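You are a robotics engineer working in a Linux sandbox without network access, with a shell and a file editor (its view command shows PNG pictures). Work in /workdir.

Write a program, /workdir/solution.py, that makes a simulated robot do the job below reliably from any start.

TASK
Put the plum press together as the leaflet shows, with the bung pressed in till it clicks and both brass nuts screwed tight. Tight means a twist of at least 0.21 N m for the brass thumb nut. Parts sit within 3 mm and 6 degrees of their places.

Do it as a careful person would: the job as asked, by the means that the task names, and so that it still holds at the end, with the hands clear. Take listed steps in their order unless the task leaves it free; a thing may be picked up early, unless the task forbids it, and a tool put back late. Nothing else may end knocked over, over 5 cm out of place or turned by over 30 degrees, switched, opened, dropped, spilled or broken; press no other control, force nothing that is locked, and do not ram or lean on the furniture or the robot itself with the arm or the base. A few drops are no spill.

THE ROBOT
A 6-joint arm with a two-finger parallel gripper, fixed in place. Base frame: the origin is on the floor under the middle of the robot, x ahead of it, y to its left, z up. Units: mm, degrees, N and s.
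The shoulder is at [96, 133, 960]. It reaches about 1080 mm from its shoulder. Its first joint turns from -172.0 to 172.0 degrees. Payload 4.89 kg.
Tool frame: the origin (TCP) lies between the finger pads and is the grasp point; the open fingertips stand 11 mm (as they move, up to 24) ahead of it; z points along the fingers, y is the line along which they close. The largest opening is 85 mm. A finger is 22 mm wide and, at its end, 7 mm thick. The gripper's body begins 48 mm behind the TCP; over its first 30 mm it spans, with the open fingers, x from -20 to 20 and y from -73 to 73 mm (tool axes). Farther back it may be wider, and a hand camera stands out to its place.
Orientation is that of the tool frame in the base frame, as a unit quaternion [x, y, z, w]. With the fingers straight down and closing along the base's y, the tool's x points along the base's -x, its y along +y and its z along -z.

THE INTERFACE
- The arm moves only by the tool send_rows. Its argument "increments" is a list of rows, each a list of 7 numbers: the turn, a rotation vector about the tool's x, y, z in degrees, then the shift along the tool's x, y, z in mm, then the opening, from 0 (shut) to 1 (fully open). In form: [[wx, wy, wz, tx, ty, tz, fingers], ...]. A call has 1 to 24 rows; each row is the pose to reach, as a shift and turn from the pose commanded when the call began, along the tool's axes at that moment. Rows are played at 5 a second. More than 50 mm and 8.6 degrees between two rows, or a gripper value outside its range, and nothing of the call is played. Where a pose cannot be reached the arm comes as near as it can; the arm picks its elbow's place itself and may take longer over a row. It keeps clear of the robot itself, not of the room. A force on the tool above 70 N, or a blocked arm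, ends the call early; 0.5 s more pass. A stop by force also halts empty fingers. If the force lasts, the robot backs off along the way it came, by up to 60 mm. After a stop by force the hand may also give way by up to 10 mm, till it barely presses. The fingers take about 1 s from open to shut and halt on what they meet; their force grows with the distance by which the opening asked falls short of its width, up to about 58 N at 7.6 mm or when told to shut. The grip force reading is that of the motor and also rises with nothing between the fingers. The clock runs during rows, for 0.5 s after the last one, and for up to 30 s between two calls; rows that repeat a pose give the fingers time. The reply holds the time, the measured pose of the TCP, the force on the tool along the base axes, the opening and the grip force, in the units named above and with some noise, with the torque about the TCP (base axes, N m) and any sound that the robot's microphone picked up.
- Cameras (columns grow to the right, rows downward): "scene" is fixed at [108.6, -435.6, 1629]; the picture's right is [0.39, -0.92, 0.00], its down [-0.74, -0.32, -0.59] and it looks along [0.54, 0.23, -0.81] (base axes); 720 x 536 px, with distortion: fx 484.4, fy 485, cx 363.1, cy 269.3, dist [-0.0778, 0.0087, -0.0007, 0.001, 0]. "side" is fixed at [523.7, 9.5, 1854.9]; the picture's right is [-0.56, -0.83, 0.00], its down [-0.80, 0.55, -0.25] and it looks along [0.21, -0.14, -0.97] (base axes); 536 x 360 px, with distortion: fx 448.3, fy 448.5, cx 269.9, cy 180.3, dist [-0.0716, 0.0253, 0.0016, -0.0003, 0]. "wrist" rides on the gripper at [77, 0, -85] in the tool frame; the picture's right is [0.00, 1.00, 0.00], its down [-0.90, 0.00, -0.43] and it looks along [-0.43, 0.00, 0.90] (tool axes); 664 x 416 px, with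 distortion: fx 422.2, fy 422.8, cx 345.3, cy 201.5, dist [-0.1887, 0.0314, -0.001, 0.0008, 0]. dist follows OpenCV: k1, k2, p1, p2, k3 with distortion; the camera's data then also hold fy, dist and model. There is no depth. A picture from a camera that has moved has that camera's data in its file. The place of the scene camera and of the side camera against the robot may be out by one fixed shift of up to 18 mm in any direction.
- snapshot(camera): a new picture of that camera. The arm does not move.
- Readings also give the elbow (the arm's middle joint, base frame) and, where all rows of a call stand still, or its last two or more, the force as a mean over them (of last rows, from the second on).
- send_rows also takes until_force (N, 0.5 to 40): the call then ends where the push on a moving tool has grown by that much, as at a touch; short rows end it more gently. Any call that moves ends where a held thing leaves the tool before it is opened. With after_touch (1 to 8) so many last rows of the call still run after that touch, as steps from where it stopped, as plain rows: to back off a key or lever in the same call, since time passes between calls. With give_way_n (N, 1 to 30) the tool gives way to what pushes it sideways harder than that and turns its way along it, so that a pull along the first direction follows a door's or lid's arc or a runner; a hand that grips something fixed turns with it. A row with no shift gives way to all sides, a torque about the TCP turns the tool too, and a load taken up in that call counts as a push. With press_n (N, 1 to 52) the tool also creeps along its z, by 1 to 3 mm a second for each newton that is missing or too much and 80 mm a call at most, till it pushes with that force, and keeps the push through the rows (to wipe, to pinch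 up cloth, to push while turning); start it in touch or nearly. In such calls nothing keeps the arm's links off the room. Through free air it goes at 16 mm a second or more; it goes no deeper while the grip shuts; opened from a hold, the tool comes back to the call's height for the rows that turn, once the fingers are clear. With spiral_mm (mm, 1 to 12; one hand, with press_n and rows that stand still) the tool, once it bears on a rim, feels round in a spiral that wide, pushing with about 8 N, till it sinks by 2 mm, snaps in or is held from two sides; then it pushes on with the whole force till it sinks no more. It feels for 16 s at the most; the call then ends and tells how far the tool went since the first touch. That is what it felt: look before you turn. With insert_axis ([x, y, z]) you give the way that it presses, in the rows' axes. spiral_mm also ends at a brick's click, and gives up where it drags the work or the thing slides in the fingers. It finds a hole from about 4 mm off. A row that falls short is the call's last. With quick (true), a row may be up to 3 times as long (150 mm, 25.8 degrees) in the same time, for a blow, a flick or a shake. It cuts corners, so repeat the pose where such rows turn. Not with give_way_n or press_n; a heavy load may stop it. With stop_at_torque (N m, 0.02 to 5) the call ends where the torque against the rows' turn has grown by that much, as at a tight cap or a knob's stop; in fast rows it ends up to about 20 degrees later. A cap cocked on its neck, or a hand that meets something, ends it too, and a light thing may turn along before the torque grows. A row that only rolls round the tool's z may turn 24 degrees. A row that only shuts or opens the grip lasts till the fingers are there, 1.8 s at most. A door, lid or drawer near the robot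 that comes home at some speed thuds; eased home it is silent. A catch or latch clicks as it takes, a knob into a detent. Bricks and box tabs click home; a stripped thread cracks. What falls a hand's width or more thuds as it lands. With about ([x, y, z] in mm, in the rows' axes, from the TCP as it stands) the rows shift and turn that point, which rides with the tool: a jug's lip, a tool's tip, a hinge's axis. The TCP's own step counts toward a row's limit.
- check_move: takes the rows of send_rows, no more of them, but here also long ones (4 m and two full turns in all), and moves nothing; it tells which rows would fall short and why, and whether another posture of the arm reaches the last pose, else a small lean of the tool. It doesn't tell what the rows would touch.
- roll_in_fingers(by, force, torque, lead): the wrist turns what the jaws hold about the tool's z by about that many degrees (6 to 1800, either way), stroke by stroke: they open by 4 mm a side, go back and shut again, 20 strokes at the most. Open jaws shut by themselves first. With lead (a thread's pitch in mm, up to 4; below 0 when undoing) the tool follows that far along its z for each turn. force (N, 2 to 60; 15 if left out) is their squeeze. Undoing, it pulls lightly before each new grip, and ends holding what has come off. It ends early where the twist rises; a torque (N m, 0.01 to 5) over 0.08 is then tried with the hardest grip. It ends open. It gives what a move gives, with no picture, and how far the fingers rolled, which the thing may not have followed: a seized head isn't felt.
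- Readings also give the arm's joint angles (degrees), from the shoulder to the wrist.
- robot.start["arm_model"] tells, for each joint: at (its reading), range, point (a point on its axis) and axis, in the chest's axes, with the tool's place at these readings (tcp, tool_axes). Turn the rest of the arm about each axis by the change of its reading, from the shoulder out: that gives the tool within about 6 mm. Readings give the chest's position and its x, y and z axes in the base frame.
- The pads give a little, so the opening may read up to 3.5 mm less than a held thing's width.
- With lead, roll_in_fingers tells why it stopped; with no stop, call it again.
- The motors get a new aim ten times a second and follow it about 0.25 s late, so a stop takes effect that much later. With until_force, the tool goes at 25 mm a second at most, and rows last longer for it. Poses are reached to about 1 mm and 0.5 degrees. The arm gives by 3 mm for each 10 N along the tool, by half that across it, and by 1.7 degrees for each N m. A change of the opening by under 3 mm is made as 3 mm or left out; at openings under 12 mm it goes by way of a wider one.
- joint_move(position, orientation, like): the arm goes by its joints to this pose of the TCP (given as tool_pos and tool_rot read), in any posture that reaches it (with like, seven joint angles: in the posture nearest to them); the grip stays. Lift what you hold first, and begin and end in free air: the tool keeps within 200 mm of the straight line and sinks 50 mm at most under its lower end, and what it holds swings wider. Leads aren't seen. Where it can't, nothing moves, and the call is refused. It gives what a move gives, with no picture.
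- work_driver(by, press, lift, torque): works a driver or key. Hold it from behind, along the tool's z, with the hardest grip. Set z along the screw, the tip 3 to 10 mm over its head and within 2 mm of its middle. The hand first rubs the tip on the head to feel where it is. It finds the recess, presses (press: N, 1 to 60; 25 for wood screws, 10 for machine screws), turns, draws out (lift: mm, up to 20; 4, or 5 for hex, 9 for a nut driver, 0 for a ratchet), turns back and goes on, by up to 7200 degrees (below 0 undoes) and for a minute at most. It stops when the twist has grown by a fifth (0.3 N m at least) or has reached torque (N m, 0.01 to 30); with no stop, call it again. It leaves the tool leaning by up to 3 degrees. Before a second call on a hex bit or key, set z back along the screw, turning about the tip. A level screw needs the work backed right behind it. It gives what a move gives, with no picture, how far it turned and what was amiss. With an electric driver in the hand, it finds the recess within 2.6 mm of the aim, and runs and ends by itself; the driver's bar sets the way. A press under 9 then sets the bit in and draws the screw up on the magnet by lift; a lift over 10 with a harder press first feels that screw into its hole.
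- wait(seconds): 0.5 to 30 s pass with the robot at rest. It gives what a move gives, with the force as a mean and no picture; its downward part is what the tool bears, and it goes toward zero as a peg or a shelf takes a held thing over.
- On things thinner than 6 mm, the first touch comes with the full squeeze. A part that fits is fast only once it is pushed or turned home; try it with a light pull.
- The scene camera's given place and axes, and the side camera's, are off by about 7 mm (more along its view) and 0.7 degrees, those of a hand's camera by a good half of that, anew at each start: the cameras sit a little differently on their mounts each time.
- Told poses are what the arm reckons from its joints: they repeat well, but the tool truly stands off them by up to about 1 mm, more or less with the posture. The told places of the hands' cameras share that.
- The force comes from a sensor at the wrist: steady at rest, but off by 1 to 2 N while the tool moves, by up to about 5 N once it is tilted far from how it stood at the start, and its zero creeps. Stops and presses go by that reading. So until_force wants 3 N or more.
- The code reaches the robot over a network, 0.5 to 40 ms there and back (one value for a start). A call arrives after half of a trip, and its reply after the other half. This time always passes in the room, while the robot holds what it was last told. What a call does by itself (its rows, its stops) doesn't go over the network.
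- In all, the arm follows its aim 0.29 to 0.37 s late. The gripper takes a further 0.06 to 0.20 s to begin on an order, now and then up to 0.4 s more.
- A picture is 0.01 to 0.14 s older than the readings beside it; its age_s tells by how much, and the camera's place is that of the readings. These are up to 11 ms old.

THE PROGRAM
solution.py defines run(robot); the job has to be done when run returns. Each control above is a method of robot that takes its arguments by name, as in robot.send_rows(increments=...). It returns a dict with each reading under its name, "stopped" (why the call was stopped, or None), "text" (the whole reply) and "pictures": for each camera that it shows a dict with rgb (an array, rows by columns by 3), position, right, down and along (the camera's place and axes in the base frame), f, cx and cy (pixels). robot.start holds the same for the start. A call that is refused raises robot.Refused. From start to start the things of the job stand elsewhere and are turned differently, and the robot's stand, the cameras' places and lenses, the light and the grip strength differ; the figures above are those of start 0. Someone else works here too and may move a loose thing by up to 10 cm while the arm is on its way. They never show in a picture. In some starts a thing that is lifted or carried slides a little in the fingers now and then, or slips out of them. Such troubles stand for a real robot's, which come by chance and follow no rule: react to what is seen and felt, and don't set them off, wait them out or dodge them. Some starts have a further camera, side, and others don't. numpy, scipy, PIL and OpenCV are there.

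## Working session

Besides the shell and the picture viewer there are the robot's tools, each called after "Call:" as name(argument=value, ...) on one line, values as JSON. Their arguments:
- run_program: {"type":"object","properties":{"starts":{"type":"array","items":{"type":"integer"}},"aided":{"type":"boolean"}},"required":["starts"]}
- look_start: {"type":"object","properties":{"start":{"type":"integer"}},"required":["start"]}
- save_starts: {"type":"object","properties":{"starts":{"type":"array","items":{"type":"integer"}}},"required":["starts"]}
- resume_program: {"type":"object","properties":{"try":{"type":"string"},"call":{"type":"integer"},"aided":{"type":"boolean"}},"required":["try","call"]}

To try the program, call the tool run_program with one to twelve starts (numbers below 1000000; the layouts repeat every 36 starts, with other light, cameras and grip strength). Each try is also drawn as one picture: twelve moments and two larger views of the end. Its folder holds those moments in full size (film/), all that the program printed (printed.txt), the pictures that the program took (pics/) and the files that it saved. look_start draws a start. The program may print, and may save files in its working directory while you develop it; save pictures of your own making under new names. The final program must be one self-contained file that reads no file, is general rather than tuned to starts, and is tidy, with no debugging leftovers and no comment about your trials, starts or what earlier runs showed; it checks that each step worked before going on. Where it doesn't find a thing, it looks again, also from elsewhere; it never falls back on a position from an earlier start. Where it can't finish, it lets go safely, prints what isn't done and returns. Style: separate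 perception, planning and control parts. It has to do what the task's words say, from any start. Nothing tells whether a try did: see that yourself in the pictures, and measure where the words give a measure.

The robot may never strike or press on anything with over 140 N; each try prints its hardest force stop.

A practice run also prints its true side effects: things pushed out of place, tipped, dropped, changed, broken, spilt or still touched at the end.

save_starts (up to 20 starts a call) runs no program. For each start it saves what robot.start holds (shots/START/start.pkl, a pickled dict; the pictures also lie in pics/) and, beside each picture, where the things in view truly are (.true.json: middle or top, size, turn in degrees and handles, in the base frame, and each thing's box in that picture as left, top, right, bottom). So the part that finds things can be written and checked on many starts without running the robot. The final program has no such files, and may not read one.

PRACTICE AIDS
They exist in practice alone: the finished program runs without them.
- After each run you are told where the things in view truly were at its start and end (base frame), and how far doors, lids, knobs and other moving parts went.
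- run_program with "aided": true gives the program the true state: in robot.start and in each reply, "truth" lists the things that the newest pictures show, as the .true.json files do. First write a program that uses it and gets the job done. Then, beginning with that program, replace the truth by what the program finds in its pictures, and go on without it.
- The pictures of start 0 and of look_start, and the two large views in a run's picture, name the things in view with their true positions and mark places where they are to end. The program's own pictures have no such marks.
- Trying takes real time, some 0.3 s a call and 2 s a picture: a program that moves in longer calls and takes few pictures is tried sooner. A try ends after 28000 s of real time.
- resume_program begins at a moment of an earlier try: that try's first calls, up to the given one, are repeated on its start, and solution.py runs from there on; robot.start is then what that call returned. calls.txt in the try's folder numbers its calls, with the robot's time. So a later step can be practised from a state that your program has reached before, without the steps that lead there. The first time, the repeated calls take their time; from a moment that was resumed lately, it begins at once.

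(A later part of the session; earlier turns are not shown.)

```bash
cd /workdir; ls; ls src runs tmp | head -120; wc -l src/*; cat mk.sh; cat lib.py
```

```text
base.py
exp1.py
exp10.py
exp11.py
exp2.py
exp3.py
exp4.py
exp5.py
exp6.py
exp7.py
exp8.py
exp9.py
fit_fing.py
fit_pan.py
fit_parts.py
lib.py
mk.sh
pics
rig.py
runs
shapefit.py
shots
solution.py
src
start0
tmp
tools.py
runs:
002_start1
004_start0
005_start0
006_start0
007_start0
008_start0
009_start0
010_start0
011_start0
012_start0
013_start0
014_start1
014_start10
014_start11
014_start19
014_start28
014_start8

src:
00_head.py
10_geometry.py
20_models.py
30_vision.py
50_reach.py
70_arm.py

tmp:
a.png
a.py
b.png
cal1.pkl
cal10.pkl
cal11.pkl
cal19.pkl
cal28.pkl
cal8.pkl
g0.png
g12.png
g18.png
g24.png
g6.png
m.py
pan.pkl
   10 src/00_head.py
  215 src/10_geometry.py
   96 src/20_models.py
  322 src/30_vision.py
   59 src/50_reach.py
   83 src/70_arm.py
  785 total
#!/bin/bash
cat src/00_head.py src/10_geometry.py src/20_models.py src/30_vision.py src/50_reach.py src/70_arm.py rig.py "$1" > solution.py
import glob as _g
for _f in sorted(_g.glob('/workdir/src/[0-8]*.py')): exec(compile(open(_f).read(),_f,'exec'))
from tools import L, save, grid, load, truth
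np.set_printoptions(precision=2,suppress=True,linewidth=170)
def overlay(view,items,s=2,crop=None,cover=None,gamma=0.8):
    im=(255*(view.rgb/255.)**gamma).astype(np.uint8); allp=[]
    for sh,T in items:
        p=visible_edges(sh,T,view,cover,spacing=2.5)[0]
        allp.append(view.project(apply(T,p)))
    allp=np.concatenate(allp) if allp else np.zeros((0,2))
    o=np.zeros(2)
    if crop:
        c=(allp.min(0)+allp.max(0))/2 if len(allp) else view.size/2
        o=np.clip(c-np.array(crop)/2,0,view.size-crop).astype(int)
        im=im[o[1]:o[1]+crop[1],o[0]:o[0]+crop[0]]
    im=cv2.resize(im,None,fx=s,fy=s,interpolation=cv2.INTER_CUBIC)
    for u in (allp-o+0.5)*s-0.5:
        x,y=int(round(u[0])),int(round(u[1]))
        if 0<=x<im.shape[1] and 0<=y<im.shape[0]: im[y:y+(2 if s>=2 else 1),x:x+(2 if s>=2 else 1)]=(0,255,255)
    return im
```

```bash
cd /workdir; cat src/00_head.py src/10_geometry.py src/20_models.py
```

```text
"""Put the plum press together."""

from dataclasses import dataclass, field
from functools import cached_property, lru_cache, reduce

import cv2
import numpy as np
from scipy import ndimage
from scipy.spatial.transform import Rotation

# ======================================================================
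# Geometry: rigid poses (4x4 matrices, mm) and polygon shapes
# ======================================================================

EX, EY, UP = np.eye(3)


def unit(v):
    v = np.asarray(v, float)
    return v / np.maximum(np.linalg.norm(v, axis=-1, keepdims=True), 1e-12)


def heading(degrees):
    return np.array([np.cos(np.radians(degrees)), np.sin(np.radians(degrees)), 0.0])


def bearing(v):
    return float(np.degrees(np.arctan2(v[1], v[0])))


def wrap(degrees, period=360.0):
    return (degrees + period / 2) % period - period / 2


def angle_between(a, b):
    return float(np.degrees(np.arccos(np.clip(unit(a) @ unit(b), -1, 1))))


def pose(position=(0, 0, 0), rotation=None):
    T = np.eye(4)
    T[:3, 3] = position
    if rotation is not None:
        T[:3, :3] = rotation
    return T


def shift(x=0.0, y=0.0, z=0.0):
    return pose((x, y, z))


def turn(axis, degrees):
    return pose(rotation=Rotation.from_rotvec(unit(axis) * np.radians(degrees)).as_matrix())


def frame(position, z, x):
    """The pose with this z axis whose x axis is as near to x as can be."""
    z = unit(z)
    y = unit(np.cross(z, x))
    return pose(position, np.column_stack([np.cross(y, z), y, z]))


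def upright(position, yaw=0.0):
    return frame(position, UP, heading(yaw))


def twist(step):
    """The pose of a step [shift in mm, rotation vector in degrees]."""
    return pose(step[:3], Rotation.from_rotvec(np.radians(step[3:])).as_matrix())


def untwist(T):
    return np.concatenate([T[:3, 3], np.degrees(Rotation.from_matrix(T[:3, :3]).as_rotvec())])


def inverse(T):
    return pose(-T[:3, :3].T @ T[:3, 3], T[:3, :3].T)


def apply(T, points):
    return np.asarray(points, float) @ T[:3, :3].T + T[:3, 3]


def moved(T, offset):
    return pose(offset) @ T


def raised(T, height):
    return moved(T, UP * height)


def between(A, B, share):
    """The pose that lies this share of the straight way from A to B."""
    return A @ twist(untwist(inverse(A) @ B) * share)


def gap(A, B):
    """Distance (mm) and angle (degrees) between two poses."""
    step = untwist(inverse(A) @ B)
    return float(np.linalg.norm(step[:3])), float(np.linalg.norm(step[3:]))


def tilt_of(T):
    return angle_between(T[:3, 2], UP)


def yaw_of(T):
    return bearing(T[:3, 0])


class Shape:
    """Triangles, for hiding and touching, and edges, for matching with pictures.

    An edge is its two ends and the normals of the two faces that meet there.
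    """

    def __init__(self, triangles, edges):
        self.triangles = np.asarray(triangles, float).reshape(-1, 3, 3)
        self.edges = np.asarray(edges, float).reshape(-1, 4, 3)

    def __add__(self, other):
        return Shape(np.concatenate([self.triangles, other.triangles]),
                     np.concatenate([self.edges, other.edges]))

    def at(self, T):
        edges = self.edges @ T[:3, :3].T
        edges[:, :2] += T[:3, 3]
        return Shape(apply(T, self.triangles), edges)

    def unmarked(self):
        return Shape(self.triangles, [])

    @cached_property
    def cloud(self):
        """Points all over the surface, about 2 mm apart."""
        points = []
        for a, b, c in self.triangles:
            n, m = (int(np.linalg.norm(side) / 2.0) + 2 for side in (b - a, c - a))
            u, v = np.meshgrid(np.linspace(0, 1, n), np.linspace(0, 1, m))
            inside = u + v <= 1.0001
            points.append(a + u[inside, None] * (b - a) + v[inside, None] * (c - a))
        return thinned(np.concatenate(points), 1.5)

    @cached_property
    def middle(self):
        corners = self.triangles.reshape(-1, 3)
        return (corners.min(axis=0) + corners.max(axis=0)) / 2

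    @cached_property
    def radius(self):
        return float(np.linalg.norm(self.triangles - self.middle, axis=2).max())

    @cached_property
    def feet(self):
        """A few points of the surface, the outermost among them, for laying the shape on the ground."""
        directions = np.stack(np.meshgrid(*[[-2, -1, 0, 1, 2]] * 3), -1).reshape(-1, 3) + 0.01
        corners = self.triangles.reshape(-1, 3)
        return np.concatenate([np.unique(corners[np.argmax(corners @ directions.T, axis=0)], axis=0),
                               thinned(self.cloud, self.radius / 2.5)])


def thinned(points, spacing):
    return points[np.unique(np.round(points / spacing), axis=0, return_index=True)[1]]


def join(shapes):
    return reduce(Shape.__add__, shapes)


def circle(radius, sides):
    a = np.arange(sides) * 2 * np.pi / sides
    return radius * np.column_stack([np.cos(a), np.sin(a)])


def polygon(across_flats, corners, sides):
    """A regular polygon with a flat toward +x, given by `sides` points at even angles."""
    a = np.arange(sides) * 360.0 / sides
    return circle(1.0, sides) * (across_flats / 2 / np.cos(np.radians(wrap(a, 360.0 / corners))))[:, None]


def rectangle(length, width, corner=0.0):
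    signs = np.array([[1, 1], [-1, 1], [-1, -1], [1, -1]])
    if not corner:
        return signs * [length / 2, width / 2]
    return np.array([s * [length / 2 - corner, width / 2 - corner] + corner * heading(90 * k + a)[:2]
                     for k, s in enumerate(signs) for a in (0, 30, 60, 90)])


def loft(sections):
    """The surface through (outline, z) sections that run from below, round the outside, to the top."""
    rings = np.array([np.column_stack([outline, np.full(len(outline), z)]) for outline, z in sections])
    a, b = rings[:-1], np.roll(rings[:-1], -1, axis=1)
    d, c = rings[1:], np.roll(rings[1:], -1, axis=1)
    normal = unit(np.cross(c - a, d - b))
    triangles = np.concatenate([np.stack([b, c, a], 2), np.stack([d, a, c], 2)]).reshape(-1, 3, 3)
    area = np.linalg.norm(np.cross(triangles[:, 1] - triangles[:, 0], triangles[:, 2] - triangles[:, 0]), axis=1)
    level = np.stack([a, b, np.roll(normal, 1, axis=0), normal], 2)
    level = level if np.allclose(rings[0], rings[-1]) else level[1:]
    rising = np.stack([a, d, np.roll(normal, 1, axis=1), normal], 2)
    edges = np.concatenate([level.reshape(-1, 4, 3), rising.reshape(-1, 4, 3)])
    bent = np.sum(edges[:, 2] * edges[:, 3], axis=1) < 0.99999
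    return Shape(triangles[area > 1e-6], edges[bent & (np.linalg.norm(edges[:, 1] - edges[:, 0], axis=1) > 1e-6)])


def lathe(profile, sides=32):
    return loft([(circle(r, sides), z) for r, z in profile])


def rod(radius, z0, z1, sides=24):
    return lathe([(0, z0), (radius, z0), (radius, z1), (0, z1)], sides)


def prism(outline, z0, z1):
    middle = np.zeros_like(outline) + np.mean(outline, axis=0)
    return loft([(middle, z0), (outline, z0), (outline, z1), (middle, z1)])


def box(length, width, z0, z1, corner=0.0):
    return prism(rectangle(length, width, corner), z0, z1)


def opening(outline, z):
    """The rim of a hole in a level face: edges without a surface."""
    a = np.column_stack([outline, np.full(len(outline), z)])
    up = np.tile(UP, (len(a), 1))
    return Shape([], np.stack([a, np.roll(a, -1, axis=0), up, 0 * up], 1))
# ======================================================================
# The kit and the gripper: sizes and shapes, each in its own frame with z up as assembled
# ======================================================================

SLOT_COUNT, SLOT_RADIUS, SLOT_TOP, SLOT_FLOOR = 10, 47.0, 32.0, 18.5
SPOUT_HOLE = np.array([0.0, -98.0, 27.6])
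POST_SPAN, POST_SHOULDER, POST_TOP = 90.0, 137.0, 166.0
STAVE_LENGTH = 85.0
BOARD_TOP = 16.0


def slot_pose(k):
    """Where the foot of stave k stands in the pan's frame."""
    return turn(UP, 360.0 * k / SLOT_COUNT) @ shift(0, SLOT_RADIUS, SLOT_FLOOR)


def make_pan():
    dish = lathe([(0, 2), (75.9, 2), (75.9, 30), (75.5, 30.9), (74.7, 31.2), (70.9, 31.2), (70.9, 8), (0, 8)], 60)
    ring = lathe([(57, 8), (57, SLOT_TOP), (38.4, SLOT_TOP), (38.4, 18.6), (0, 18.6)], 48)
    slots = join(opening(rectangle(22.4, 8.45), SLOT_TOP - SLOT_FLOOR).at(slot_pose(k)) for k in range(SLOT_COUNT))
    spout = (prism(np.array([[-12.8, -111.8], [12.8, -111.8], [20, -72], [-20, -72]]), 0, SPOUT_HOLE[2])
             + opening(circle(5.65, 20), 0).at(pose(SPOUT_HOLE)))
    post = lathe([(6.9, 29), (6.9, POST_SHOULDER), (3.9, POST_SHOULDER), (3.9, POST_TOP - 1.2), (2.9, POST_TOP),
                  (0, POST_TOP)], 16).at(shift(POST_SPAN))
    side = post + box(33, 29.4, 1, 29.2).at(shift(88.5))
    return dish + ring + slots + spout + side + side.at(turn(UP, 180))


def make_stave():
    section = rectangle(22.05, 8.1, 1.3)
    return loft([(0 * section, 0), (section * [0.93, 0.8], 0), (section, 0.8), (section, STAVE_LENGTH - 0.8),
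                 (section * [0.93, 0.8], STAVE_LENGTH), (0 * section, STAVE_LENGTH)])


def make_yoke():
    holes = join(opening(circle(4.4, 20), 13.5).at(shift(side * POST_SPAN)) for side in (-1, 1))
    screw = lathe([(11.4, 13.5), (11.4, 23), (5.7, 23), (5.7, 58), (7.9, 58), (7.9, 62), (0, 62)], 20)
    return box(209.7, 23.6, 0.3, 13.5, 6) + holes + screw + rod(5.7, -26, 0.3, 16) + box(7.8, 7.8, 62, 77.7)


def make_handle():
    socket, rim = polygon(8.6, 4, 24), circle(11.95, 24)
    hub = loft([(socket, -7.8), (rim, -7.8), (rim, 7.8), (socket, 7.8), (socket, -7.8)])
    arm = lathe([(3.85, 11), (3.85, 30.2), (5.7, 30.2), (7.6, 32), (7.6, 65.4), (5.7, 67.2), (0, 67.2)], 16)
    return hub + arm.at(turn(EY, 90)) + arm.at(turn(EY, -90))


def make_nut():
    bore, head, collar = circle(4.13, 24), polygon(28, 12, 24), circle(10, 24)
    return loft([(bore, -8), (collar, -8), (collar, -3.5), (head, -3.5), (head, 8), (bore, 8), (bore, -8)])


PAN, STAVE, YOKE, HANDLE, NUT = make_pan(), make_stave(), make_yoke(), make_handle(), make_nut()
HOOP = lathe([(56.3, 0), (59, 0), (59, 17), (43.25, 17), (43.25, 14), (53, 14), (56.3, 0)], 60)
PISTON = lathe([(0, 0), (35.4, 0), (37.2, 1.8), (37.2, 12.3), (35.4, 14.1), (16.1, 14.1), (11, 24), (11, 80.5),
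                (9.4, 82), (0, 82)], 36)
BUNG = lathe([(0, -10), (3.9, -10), (5.45, -6), (5.45, 0), (9.3, 0), (9.3, 3.2), (7.9, 3.2), (7.9, 18.5),
              (6.6, 19.8), (0, 19.8)], 24)

RACK_SLOTS = [shift(x, y, 4) for y in (-100, -50, 0, 50, 100) for x in (95, 40)]
RACK = box(270, 270, 0, BOARD_TOP, 8)
TRAY_HOLE, TRAY_YOKE = shift(75, -70, BOARD_TOP), shift(0, 70, 46)
TRAY = (box(240, 210, 0, BOARD_TOP, 8) + opening(circle(6.2, 20), 0).at(TRAY_HOLE)
        + join(box(16, 48, BOARD_TOP, 46).at(shift(x, 70)) for x in (-75, 75))
        + join(rod(3.2, BOARD_TOP, 26, 12).at(shift(*spot)) for spot in ((0, -5), (-85, -70), (-25, -70))))
LEAFLET = box(428, 300, -3, 0).at(turn(EX, 55) @ shift(0, 150))

MAX_OPENING = 85.0
CAMERA_MOUNT = frame([77, 0, -85], [-0.431, 0, 0.9023], EY)


def finger_reach(width):
    """How far the fingertips stand ahead of the TCP: they swing on links as they close."""
    return np.sqrt(57.5 ** 2 - (width / 2 - 5.7) ** 2) - 32.7


def gripper_boxes(width):
    """The hand as boxes (low corner, high corner) in the tool frame."""
    tip, half = finger_reach(width), width / 2
    knuckle = 62 + 11 * width / MAX_OPENING
    finger = [((-11, half, tip - 38), (11, half + 7.2, tip)),
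              ((-8, half, tip - 24), (8, half + 13.5, tip - 8)),
              ((-11, half, tip - 40), (11, half + 17, tip - 24)),
              ((-20, min(half, 10), -78), (20, half + 18, tip - 38)),
              ((-14, half, -78), (14, half + 33, tip - 42)),
              ((-14, half, -78), (14, (half + 33 + knuckle) / 2, tip - 54)),
              ((-20, 0, -95), (20, knuckle, -48))]
    mirrored = [((low[0], -high[1], low[2]), (high[0], -low[1], high[2])) for low, high in finger]
    body = [((-38, -42, -150), (38, 42, -78)), ((-45, -45, -300), (45, 45, -150)),
            ((30, -24, -125), (100, 24, -72))]
    return np.array(finger + mirrored + body, float)


def finger_boxes(width):
    """The parts of the hand that hide some of the wrist camera's picture."""
    return gripper_boxes(width)[[0, 1, 2, 3, 4, 5, 7, 8, 9, 10, 11, 12]]
```

```bash
cd /workdir; cat src/30_vision.py
```

```text
# ======================================================================
# Perception: pictures, and fitting a shape's edges to them
# ======================================================================


class View:
    """One picture with its lens and the pose of its camera (x right, y down, z along)."""

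    def __init__(self, picture, camera=None):
        self.rgb = np.ascontiguousarray(picture["rgb"])
        self.told = pose(picture["position"], Rotation.from_matrix(
            np.column_stack([picture["right"], picture["down"], picture["along"]])).as_matrix())
        self.camera = self.told if camera is None else camera
        self.focal = np.array([picture["f"], picture.get("fy", picture["f"])])
        self.centre = np.array([picture["cx"], picture["cy"]])
        self.dist = np.array(picture.get("dist", np.zeros(5)), float)
        self.size = np.array(self.rgb.shape[1::-1])
        self.tool, self.spread = None, {}
        self.hidden = np.zeros(self.rgb.shape[:2], np.uint8)

    def ride(self, tool, mount, width):
        """Take this as the wrist camera's picture, with the fingers in it."""
        self.tool, self.camera = tool, tool @ mount
        for low, high in finger_boxes(width):
            corners = np.stack(np.meshgrid(*np.linspace(low, high, 3).T), -1).reshape(-1, 3)
            outline = cv2.convexHull(np.round(self.project(apply(tool, corners))).astype(np.int32))
            cv2.fillConvexPoly(self.hidden, outline, 1)
        self.hidden = cv2.dilate(self.hidden, np.ones((5, 5), np.uint8))

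    @property
    def eye(self):
        return self.camera[:3, 3]

    def project(self, points):
        local = (np.asarray(points, float) - self.eye) @ self.camera[:3, :3]
        x, y = np.moveaxis(np.clip(local[..., :2] / np.maximum(local[..., 2:], 1.0), -1.3, 1.3), -1, 0)
        k1, k2, p1, p2, k3 = self.dist
        r2 = x * x + y * y
        radial = 1 + r2 * (k1 + r2 * (k2 + r2 * k3))
        return self.centre + self.focal * np.stack([x * radial + 2 * p1 * x * y + p2 * (r2 + 2 * x * x),
                                                    y * radial + p1 * (r2 + 2 * y * y) + 2 * p2 * x * y], -1)

    def rays(self, pixels):
        matrix = np.array([[self.focal[0], 0, self.centre[0]], [0, self.focal[1], self.centre[1]], [0, 0, 1]])
        flat = cv2.undistortPoints(np.asarray(pixels, float).reshape(-1, 1, 2), matrix, self.dist)[:, 0]
        return unit(np.column_stack([flat, np.ones(len(flat))])) @ self.camera[:3, :3].T

    def on_level(self, pixels, z):
        rays = self.rays(pixels)
        return self.eye + rays * ((z - self.eye[2]) / np.minimum(rays[:, 2], -1e-3))[:, None]

    def shows(self, pixels, margin=3):
        """Which pixels lie in the picture and clear of the robot's own fingers."""
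        inside = np.all((pixels > margin) & (pixels < self.size - 1 - margin), axis=-1)
        column, row = np.moveaxis(np.clip(pixels, 0, self.size - 1).astype(int), -1, 0)
        return inside & (self.hidden[row, column] == 0)

    @cached_property
    def gradients(self):
        """Column and row gradients of brightness and of two colour contrasts, even in light and shade."""
        tone = np.log(self.rgb.astype(np.float32) + 40.0)
        light = cv2.GaussianBlur(tone.mean(axis=2), (0, 0), 0.7)
        colour = cv2.GaussianBlur(np.dstack([tone[..., 0] - tone[..., 1], tone[..., 1] - tone[..., 2]]), (0, 0), 1.0)
        planes = np.dstack([light, 1.2 * colour])
        return [cv2.Scharr(planes, cv2.CV_32F, dx, dy) / 32 for dx, dy in ((1, 0), (0, 1))]

    @cached_property
    def grain(self):
        """The size of a gradient that is mere noise."""
        return float(np.percentile(np.linalg.norm(self.gradients[0][::3, ::3], axis=2), 40)) + 0.001

    @cached_property
    def edge_maps(self):
        """For each of eight directions, how strong an edge runs by each pixel."""
        gx, gy = self.gradients
        maps = []
        for c, s, _ in map(heading, np.arange(8) * 22.5):
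            across, along = np.linalg.norm(gx * c + gy * s, axis=2), np.linalg.norm(gx * s - gy * c, axis=2)
            clear = np.maximum(across - 1.5 * along - self.grain, 0)
            maps.append(clear / (clear + 4 * self.grain + 0.03))
        return np.array(maps)

    def spread_edges(self, tolerance):
        """The edge maps, smeared over this many pixels and with even clutter taken out."""
        if tolerance not in self.spread:
            disc = cv2.getStructuringElement(cv2.MORPH_ELLIPSE, (2 * tolerance - 1,) * 2)
            near = [cv2.GaussianBlur(cv2.dilate(m, disc), (0, 0), tolerance / 2) for m in self.edge_maps]
            self.spread[tolerance] = np.array([m - 0.5 * cv2.blur(m, (8 * tolerance,) * 2) for m in near])
        return self.spread[tolerance]

    @cached_property
    def tints(self):
        """Loose masks of the kit's colours."""
        tone = np.log(cv2.GaussianBlur(self.rgb, (0, 0), 1.0).astype(np.float32) + 8.0)
        rosy, warm, light = tone[..., 0] - tone[..., 1], tone[..., 1] - tone[..., 2], tone.mean(axis=2)
        light = light - np.percentile(light[self.hidden == 0], 70)
        return {"red": (rosy > 0.6) & (warm < 0.6 * rosy),
                "brass": (warm > 0.62) & (rosy < 0.5 * warm + 0.05),
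                "beech": (rosy > 0.2) & (rosy < 0.7) & (warm > 0.3) & (warm < 1.1),
                "black": (light < -0.65) & (rosy + warm < 0.5),
                "walnut": (light < -0.1) & (rosy > 0.05) & (rosy < 0.5) & (warm > 0.1),
                "paper": (light > -0.6) & (np.abs(rosy) < 0.25) & (np.abs(warm) < 0.25),
                "steel": np.ones(light.shape, bool)}

    def tinted(self, tint, points, radius=0):
        """For each point: 1 if the picture has that colour there or within radius pixels, 0 if not, nan if unseen."""
        mask = cv2.dilate(self.tints[tint].astype(np.uint8), np.ones((2 * radius + 1,) * 2, np.uint8))
        pixels = self.project(points)
        column, row = np.clip(np.round(pixels), 0, self.size - 1).astype(int).T
        return np.where(self.shows(pixels), mask[row, column], np.nan)


def sample(image, pixels):
    pixels = np.asarray(pixels, np.float32)
    return cv2.remap(image, pixels[..., 0], pixels[..., 1], cv2.INTER_LINEAR, borderMode=cv2.BORDER_REPLICATE)


def blocked(points, eye, triangles):
    """Which points have one of the triangles between them and the eye."""
    if not len(triangles) or not len(points):
        return np.zeros(len(points), bool)
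    a, b, c = np.moveaxis(triangles - eye, 1, 0)
    volume = np.sum(a * np.cross(b, c), axis=1)
    front = volume < -1e-6
    a, b, c, volume = a[front], b[front], c[front], volume[front, None]
    rays = (points - eye).astype(np.float32)
    u, v, w = (rays @ (np.cross(p, q) / volume).T.astype(np.float32) for p, q in ((b, c), (c, a), (a, b)))
    return np.any((u >= 0) & (v >= 0) & (w >= 0) & (u + v + w > 1.004), axis=1)


def outline(shape, eye, spacing):
    """Points on the shape's edges as seen from the eye, this angle apart, with their directions and outsides."""
    a, b, n1, n2 = np.moveaxis(shape.edges, 1, 0)
    toward = unit(eye - (a + b) / 2)
    f1, f2 = np.sum(n1 * toward, axis=1), np.sum(n2 * toward, axis=1)
    crease = (np.sum(n1 * n2, axis=1) < 0.5) & (np.maximum(f1, f2) > 0.05)
    index = np.flatnonzero(crease | (f1 * f2 < 0))
    lengths = np.linalg.norm(unit(a[index] - eye) - unit(b[index] - eye), axis=1)
    ends = np.concatenate([[0], np.cumsum(lengths)])
    marks = np.arange(spacing / 2, ends[-1], spacing)
    which = np.searchsorted(ends, marks) - 1
    share, index = (marks - ends[which]) / lengths[which], index[which]
    points = a[index] + share[:, None] * (b - a)[index]
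    lifted = points + 0.3 * unit(n1 + n2)[index]
    keep = ~blocked(lifted, eye, shape.triangles)
    return points[keep], unit(b - a)[index[keep]], lifted[keep]


def visible_edges(shape, T, view, cover=None, spacing=3.0):
    """Points (in the shape's frame) on the edges that the view should show, with their directions."""
    points, directions, lifted = outline(shape, apply(inverse(T), view.eye), spacing / view.focal[0])
    keep = view.shows(view.project(apply(T, points)))
    if cover is not None:
        keep[keep] = ~blocked(apply(T, lifted[keep]), view.eye, cover.triangles)
    return points[keep], directions[keep]


def edge_frames(view, points, directions):
    """Pixels of edge points (base frame), and the edges' normals in the picture."""
    pixels = view.project(points)
    along = unit(view.project(points + 0.1 * directions) - pixels)
    return pixels, np.stack([-along[..., 1], along[..., 0]], -1)


def edge_profiles(view, pixels, normals, offsets):
    """How strongly an edge of the right direction shows at these offsets along the normals."""
    along = np.stack([normals[:, 1], -normals[:, 0]], -1)
    spots = pixels[:, None] + offsets[None, :, None] * normals[:, None]
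    gx, gy = (sum(sample(g, spots + k * along[:, None]) for k in (-1.2, 0, 1.2)) / 3 for g in view.gradients)
    nx, ny = normals[:, 0, None, None], normals[:, 1, None, None]
    return np.linalg.norm(gx * nx + gy * ny, axis=2), np.linalg.norm(gx * ny - gy * nx, axis=2)


def find_edges(view, pixels, normals, reach):
    """For each point, the offset (pixels) to the likeliest edge within reach, and a weight from 0 to 1."""
    step = 0.5 if reach < 6 else 1.0
    offsets = np.arange(-np.ceil(reach + 1), np.ceil(reach + 1) + 0.01, step)
    across, along = edge_profiles(view, pixels, normals, offsets)
    inner = across[:, 1:-1]
    clear = np.maximum(inner - 1.5 * along[:, 1:-1] - view.grain, 0)
    weight = clear / (clear + 4 * view.grain + 0.01) * ((inner >= across[:, :-2]) & (inner > across[:, 2:]))
    best = np.argmax(weight * np.exp(-1.0 * (offsets[1:-1] / reach) ** 2), axis=1)
    rows = np.arange(len(best))
    low, top, high = (across[rows, best + k] for k in range(3))
    fine = 0.5 * (low - high) / np.minimum(low - 2 * top + high, -1e-9)
    return offsets[best + 1] + step * np.clip(fine, -0.5, 0.5), weight[rows, best]


@dataclass
class Match:
    """Model edge points, how their pixels move with them, and how far off the picture's edges lie."""
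    points: np.ndarray
    slopes: np.ndarray
    offsets: np.ndarray
    weights: np.ndarray

    def levers(self, T):
        """How the pixels move with a twist of the points in the frame T."""
        slopes = self.slopes @ T[:3, :3]
        return np.hstack([slopes, np.radians(np.cross(apply(inverse(T), self.points), slopes))])


def match_edges(points, directions, T, view, reach):
    points, directions = apply(T, points), directions @ T[:3, :3].T
    if not len(points):
        return Match(points, points, np.zeros(0), np.zeros(0))
    pixels, normals = edge_frames(view, points, directions)
    slopes = np.column_stack([np.sum((view.project(points + 0.1 * axis) - pixels) * normals, axis=1) / 0.1
                              for axis in np.eye(3)])
    return Match(points, slopes, *find_edges(view, pixels, normals, reach))


def robust_step(levers, offsets, weights, reach, slack, so_far):
    """The step that brings most points onto their edges. slack is each unknown's spread; 0 holds it."""
    stiffness = 1.0 / np.maximum(slack, 1e-5) ** 2
    step = np.zeros(len(stiffness))
    for scale in (0.7, 0.5, 0.35, 0.3, 0.3):
        w = weights / (1 + ((offsets - levers @ step) / (scale * reach)) ** 2) ** 2
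        step = np.linalg.solve(levers.T @ (levers * w[:, None]) + np.diag(stiffness),
                               levers.T @ (w * offsets) - stiffness * so_far)
    return step


@dataclass
class Fit:
    pose: np.ndarray
    score: float
    count: int


def fit(shape, guess, views, slack, cover=None, reaches=(8, 5, 3, 2, 1.5), spacing=3.0):
    """Move the shape from the guess till its edges lie on those of the pictures.

    slack is how far it may be off along (mm) and about (degrees) its own axes. The score is the share
    of its visible edges that the pictures confirm.
    """
    T, so_far, slack = guess, np.zeros(6), np.asarray(slack, float)
    edges, edges_at, score, count = None, None, 0.0, 0
    for reach in reaches:
        if edges is None or max(gap(T, edges_at)) > 1.5:
            edges, edges_at = [visible_edges(shape, T, view, cover, spacing) for view in views], T
        matches = [match_edges(*seen, T, view, reach) for seen, view in zip(edges, views)]
        levers = np.concatenate([m.levers(T) for m in matches])
        offsets, weights = (np.concatenate([getattr(m, name) for m in matches]) for name in ("offsets", "weights"))
        count = len(offsets)
        if count < 8:
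            return Fit(T, 0.0, count)
        step = robust_step(levers, offsets, weights, reach, slack, so_far)
        T, so_far = T @ twist(step), so_far + step
        score = float(np.mean(weights * np.exp(-(offsets - levers @ step) ** 2)))
    return Fit(T, score, count)


def calibrate(shape, guess, views, mount, reaches):
    """Find the pose of a level thing and the wrist camera's mount together, from views all round."""
    T = guess
    slack = np.concatenate([[30, 30, 30, 0, 0, 10], [8, 8, 8, 1, 1, 1], np.full(3 * len(views), 0.05)])
    so_far = np.zeros(len(slack))
    for reach in reaches:
        levers, offsets, weights = [], [], []
        for k, view in enumerate(views):
            own = slice(12 + 3 * k, 15 + 3 * k)
            view.camera = moved(view.tool, so_far[own]) @ mount
            match = match_edges(*visible_edges(shape, T, view), T, view, reach)
            block = np.zeros((len(match.points), len(slack)))
            block[:, :6], block[:, 6:12], block[:, own] = match.levers(T), -match.levers(view.camera), -match.slopes
            levers.append(block)
            offsets.append(match.offsets)
            weights.append(match.weights)
        levers, offsets, weights = map(np.concatenate, (levers, offsets, weights))
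        step = robust_step(levers, offsets, weights, reach, slack, so_far)
        T, mount, so_far = T @ twist(step[:6]), mount @ twist(step[6:12]), so_far + step
    for view in views:
        view.camera = view.tool @ mount
    score = float(np.mean(weights * np.exp(-(offsets - levers @ step) ** 2)))
    return Fit(T, score, len(offsets)), mount


@lru_cache(maxsize=None)
def sparse_outline(shape, direction):
    """A few dozen edge points of the shape as seen from this rounded direction."""
    points, directions, _ = outline(shape, shape.middle + 420 * unit(direction), shape.radius / 12000)
    chosen = np.unique(np.linspace(0, len(points) - 1, 56).astype(int))
    return points[chosen], directions[chosen]


def edge_support(shape, rotation, places, views, tolerance):
    """How well the pictures' edges fit the shape, turned so, at each of these nearby places."""
    total, count = np.zeros(len(places)), np.full(len(places), 25.0)
    T = pose(places.mean(axis=0), rotation)
    for view in views:
        toward = unit(apply(inverse(T), view.eye) - shape.middle)
        points, directions = (p @ rotation.T for p in sparse_outline(shape, tuple(np.round(toward * 6))))
        normals = edge_frames(view, points + T[:3, 3], directions)[1]
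        bins = np.round(np.degrees(np.arctan2(normals[:, 1], normals[:, 0])) / 22.5).astype(int) % 8
        pixels = view.project(places[:, None] + points)
        column, row = np.moveaxis(np.clip(np.round(pixels), 0, view.size - 1).astype(int), -1, 0)
        shown = view.shows(pixels)
        total += np.sum(view.spread_edges(tolerance)[bins, row, column] * shown, axis=1)
        count += shown.sum(axis=1)
    return total / count


def search(shape, spots, rotations, views, ground, tolerance, keep):
    """The likeliest poses of the shape, lying on the ground with its middle over one of the spots."""
    found = []
    tiles = np.unique(np.floor(spots / 110), axis=0, return_inverse=True)[1].ravel()
    for tile in np.unique(tiles):
        middles = spots[tiles == tile]
        near = [view for view in views if view.shows(view.project([*middles.mean(axis=0), ground(middles[0])]), -120)]
        for rotation in rotations:
            origins = middles - (rotation @ shape.middle)[:2]
            feet = shape.feet @ rotation.T
            places = np.column_stack([origins, np.max(ground(origins[:, None] + feet[:, :2]) - feet[:, 2], axis=1)])
            scores = edge_support(shape, rotation, places, near, tolerance)
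            found += [(scores[k], pose(places[k], rotation)) for k in np.argsort(-scores)[:3]]
    best = []
    for _, T in sorted(found, key=lambda item: -item[0])[:40 * keep]:
        alike = [B for B in best if np.linalg.norm(apply(B, shape.middle) - apply(T, shape.middle)) < 12]
        if len(alike) < 4 and all(gap(B, T)[1] > 20 for B in alike):
            best.append(T)
    return best[:keep]
```

```bash
cd /workdir; cat src/50_reach.py src/70_arm.py; cat rig.py
```

```text
# ======================================================================
# Planning: what the arm can reach
# ======================================================================

SHOULDER = np.array([60.0, 0.0, 960.0])
UPPER_ARM, FOREARM, WRIST_OFFSET, WRIST_LINK, HAND_LENGTH = 425.0, 392.0, 134.0, 100.0, 242.0
MAX_STRETCH, MAX_ROLL = 805.0, 168.0


def wrist_of(position, z):
    """The wrist's middle, the direction of its link, and the bearing of the arm's plane."""
    wrist = position - HAND_LENGTH * z
    out = (wrist - SHOULDER)[:2]
    swing = bearing(out) - np.degrees(np.arcsin(min(1.0, WRIST_OFFSET / np.linalg.norm(out))))
    return wrist, unit(np.cross(heading(swing + 90), z)), swing


def posture(T):
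    """How far upper arm and forearm stretch for this tool pose, and how far the hand is rolled."""
    wrist, link, swing = wrist_of(T[:3, 3], T[:3, 2])
    hinge = wrist + WRIST_LINK * link - SHOULDER
    roll = np.degrees(np.arctan2(np.cross(link, T[:3, 0]) @ T[:3, 2], link @ T[:3, 0]))
    return float(np.hypot(hinge @ heading(swing), hinge[2])), float(roll)


def reachable(T):
    stretch, roll = posture(T)
    return 260 < stretch < MAX_STRETCH and abs(roll) < MAX_ROLL


def rolled(position, z, roll):
    return frame(position, z, wrist_of(np.asarray(position, float), unit(z))[1]) @ turn(UP, roll)


def leg(A, B, step=45.0, swing=8.0):
    """Poses from A to B, the hand rolling the way that its joint allows."""
    roll_a, roll_b = posture(A)[1], posture(B)[1]

    def at(share):
        return rolled(A[:3, 3] + share * (B - A)[:3, 3], A[:3, 2] + share * (B - A)[:3, 2],
                      roll_a + share * (roll_b - roll_a))

    distance, angle = gap(A, B)
    if angle < 15:
        count = max(1, int(np.ceil(max(distance / step, angle / swing))))
        return [between(A, B, k / count) for k in range(1, count + 1)]
    fine = [at(share) for share in np.linspace(0, 1, 13)]
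    count = int(np.ceil(max(distance / step, 12.3 * max(gap(a, b)[1] for a, b in zip(fine, fine[1:])) / swing)))
    return [at(k / count) for k in range(1, count)] + [B]


def pointing_down(position, yaw):
    return frame(position, -UP, heading(yaw))


def looking_at(target, yaw, pitch, distance):
    """The tool pose from which the wrist camera looks at the target along this bearing, pitch below the level."""
    along = heading(yaw) * np.cos(np.radians(pitch)) - UP * np.sin(np.radians(pitch))
    return frame(np.asarray(target, float) - distance * along, along, heading(yaw + 90)) @ inverse(CAMERA_MOUNT)
# ======================================================================
# Control: the arm, its fingers and its cameras
# ======================================================================

GIVE = 0.38


class Arm:
    """Moves the tool to poses in the base frame, and keeps track of the pose last commanded."""

    def __init__(self, robot):
        self.robot, self.reply = robot, robot.start
        self.aim, self.landings = self.pose, 1
        self.opening = min(self.width, MAX_OPENING)
        self.mount = CAMERA_MOUNT

    @property
    def pose(self):
        return pose(self.reply["tool_pos"], Rotation.from_quat(self.reply["tool_rot"]).as_matrix())

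    @property
    def width(self):
        return float(self.reply["gripper_width"])

    @property
    def force(self):
        return np.array(self.reply["force"], float)

    @property
    def stopped(self):
        return bool(self.reply["stopped"])

    def heard(self, sound):
        return sound in self.reply["text"].lower()

    def play(self, poses, **options):
        """One call of rows. Returns whether it ran to its end."""
        steps = [untwist(inverse(self.aim) @ T) for T in poses]
        rows = [[*map(float, step[3:]), *map(float, step[:3]), self.opening / MAX_OPENING] for step in steps]
        self.reply = self.robot.send_rows(increments=rows, **options)
        start, self.aim = self.aim, poses[-1]
        if "on the row's line" in self.reply["text"]:
            way = (self.aim - start)[:3, 3]
            self.aim = between(start, self.aim, (self.pose - start)[:3, 3] @ way / max(way @ way, 1e-9))
        elif self.stopped or "now the measured one" in self.reply["text"]:
            self.aim, self.landings = self.pose, 1
        elif "press_n" in options or "give_way_n" in options:
            self.aim, self.landings = moved(self.pose, -GIVE * self.force), 0
        return not self.stopped

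    def note_landing(self):
        """In free air the tool lands round the commanded pose, so the landings tell where that is."""
        distance, angle = gap(self.aim, self.pose)
        self.landings = 1 if distance > 2.5 or angle > 1.5 else min(self.landings + 1, 10)
        self.aim = between(self.aim, self.pose, 1.0 / self.landings)

    def move(self, *waypoints, step=45.0):
        """Through free air, by way of these poses. Returns whether it got there."""
        for route in (waypoints, waypoints[-1:]):
            poses = [T for A, B in zip((self.aim, *route), route) for T in leg(A, B, step)]
            if not all(self.play(poses[first:first + 24]) for first in range(0, len(poses), 24)):
                return False
            self.note_landing()
            distance, angle = gap(self.aim, waypoints[-1])
            if distance < 1.2 and angle < 1.0:
                return True
        return False

    def feel(self, goal, force, step=3.0):
        """Straight toward the goal till the tool meets this force. Returns whether it met it."""
        return not self.play(leg(self.aim, goal, max(step, gap(self.aim, goal)[0] / 23.9)), until_force=force)

    def grip(self, opening):
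        self.opening = float(np.clip(opening, 0, MAX_OPENING))
        self.play([self.aim])

    def rest(self, seconds=0.5):
        self.reply = self.robot.wait(seconds=seconds)

    def look(self):
        view = View(self.robot.snapshot(camera="wrist")["pictures"]["wrist"])
        view.ride(pose(self.reply["tool_pos"], (view.told @ inverse(CAMERA_MOUNT))[:3, :3]), self.mount, self.width)
        return view
import pickle, time
np.set_printoptions(precision=2,suppress=True,linewidth=170)
NOM=CAMERA_MOUNT
pointing=pointing_down
class Rig(Arm):
    def say(s,tag):
        l=s.reply; extra=[x for x in l['text'].split('\n') if not x.startswith(('t:','tool_','force','torque','gripper_','joint','elbow','chest'))]
        print(tag,'t',l['t'],'p',l['tool_pos'],'aimd',s.aim[:3,3]-s.pose[:3,3],'F',l['force'],'Q',l['torque'],'w',l['gripper_width'],l['gripper_force'],extra)
    def go(s,*P,**kw):
        if not s.move(*P,**kw): s.say('MOVE FAILED'); print([posture(p) for p in P])
    def fly(s,P,z=1010):
        s.go(raised(s.aim,max(1,z-s.aim[2,3])),raised(P,max(1,z-P[2,3])),P)
    def snap(s,name=None,cam='wrist'):
        r=s.robot.snapshot(camera=cam); c=dict(r['pictures'][cam]); s.truth=r.get('truth')
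        c.update(tool_pos=s.reply['tool_pos'],tool_rot=s.reply['tool_rot'],truth=r.get('truth'),width=s.width,mount=s.mount)
        if name: pickle.dump(c,open(f'{name}.pkl','wb'))
        return mkv(c) if cam=='wrist' else View(c)
def mkv(c,mount=None):
    v=View(c); v.ride(pose(c['tool_pos'],(v.told@inverse(NOM))[:3,:3]),c['mount'] if mount is None else mount,c['width']); return v
M0=NOM@twist([-1.61,1.06,10.73,-0.19,-0.08,0.22])
PAN0=upright([707.52,-194.42,740],-129.77)
def tool_at(p,z,y,w,depth):
    """fingertips `depth` beyond point p, fingers along z, closing along y"""
    z=unit(z); return frame(np.asarray(p,float)+z*(depth-finger_reach(w)),z,np.cross(y,z))
def clear(T,w,cloud):
    l=apply(inverse(T),cloud); l=l[(abs(l[:,0])<130)&(abs(l[:,1])<100)&(l[:,2]<50)]; B=gripper_boxes(w)
    c=np.stack([np.stack([B[:,i,0],B[:,j,1],B[:,k,2]],1) for i in(0,1) for j in(0,1) for k in (0,1)])
    floor=apply(T,c)[...,2].min()-740
    if not len(l): return 99,floor
    return min(np.linalg.norm(np.maximum(np.maximum(a-l,l-b),0),axis=1).min() for a,b in B),floor
TRAY0=upright([544.4,-431.5,740],-134.95)@shift(0,-70,0)
```

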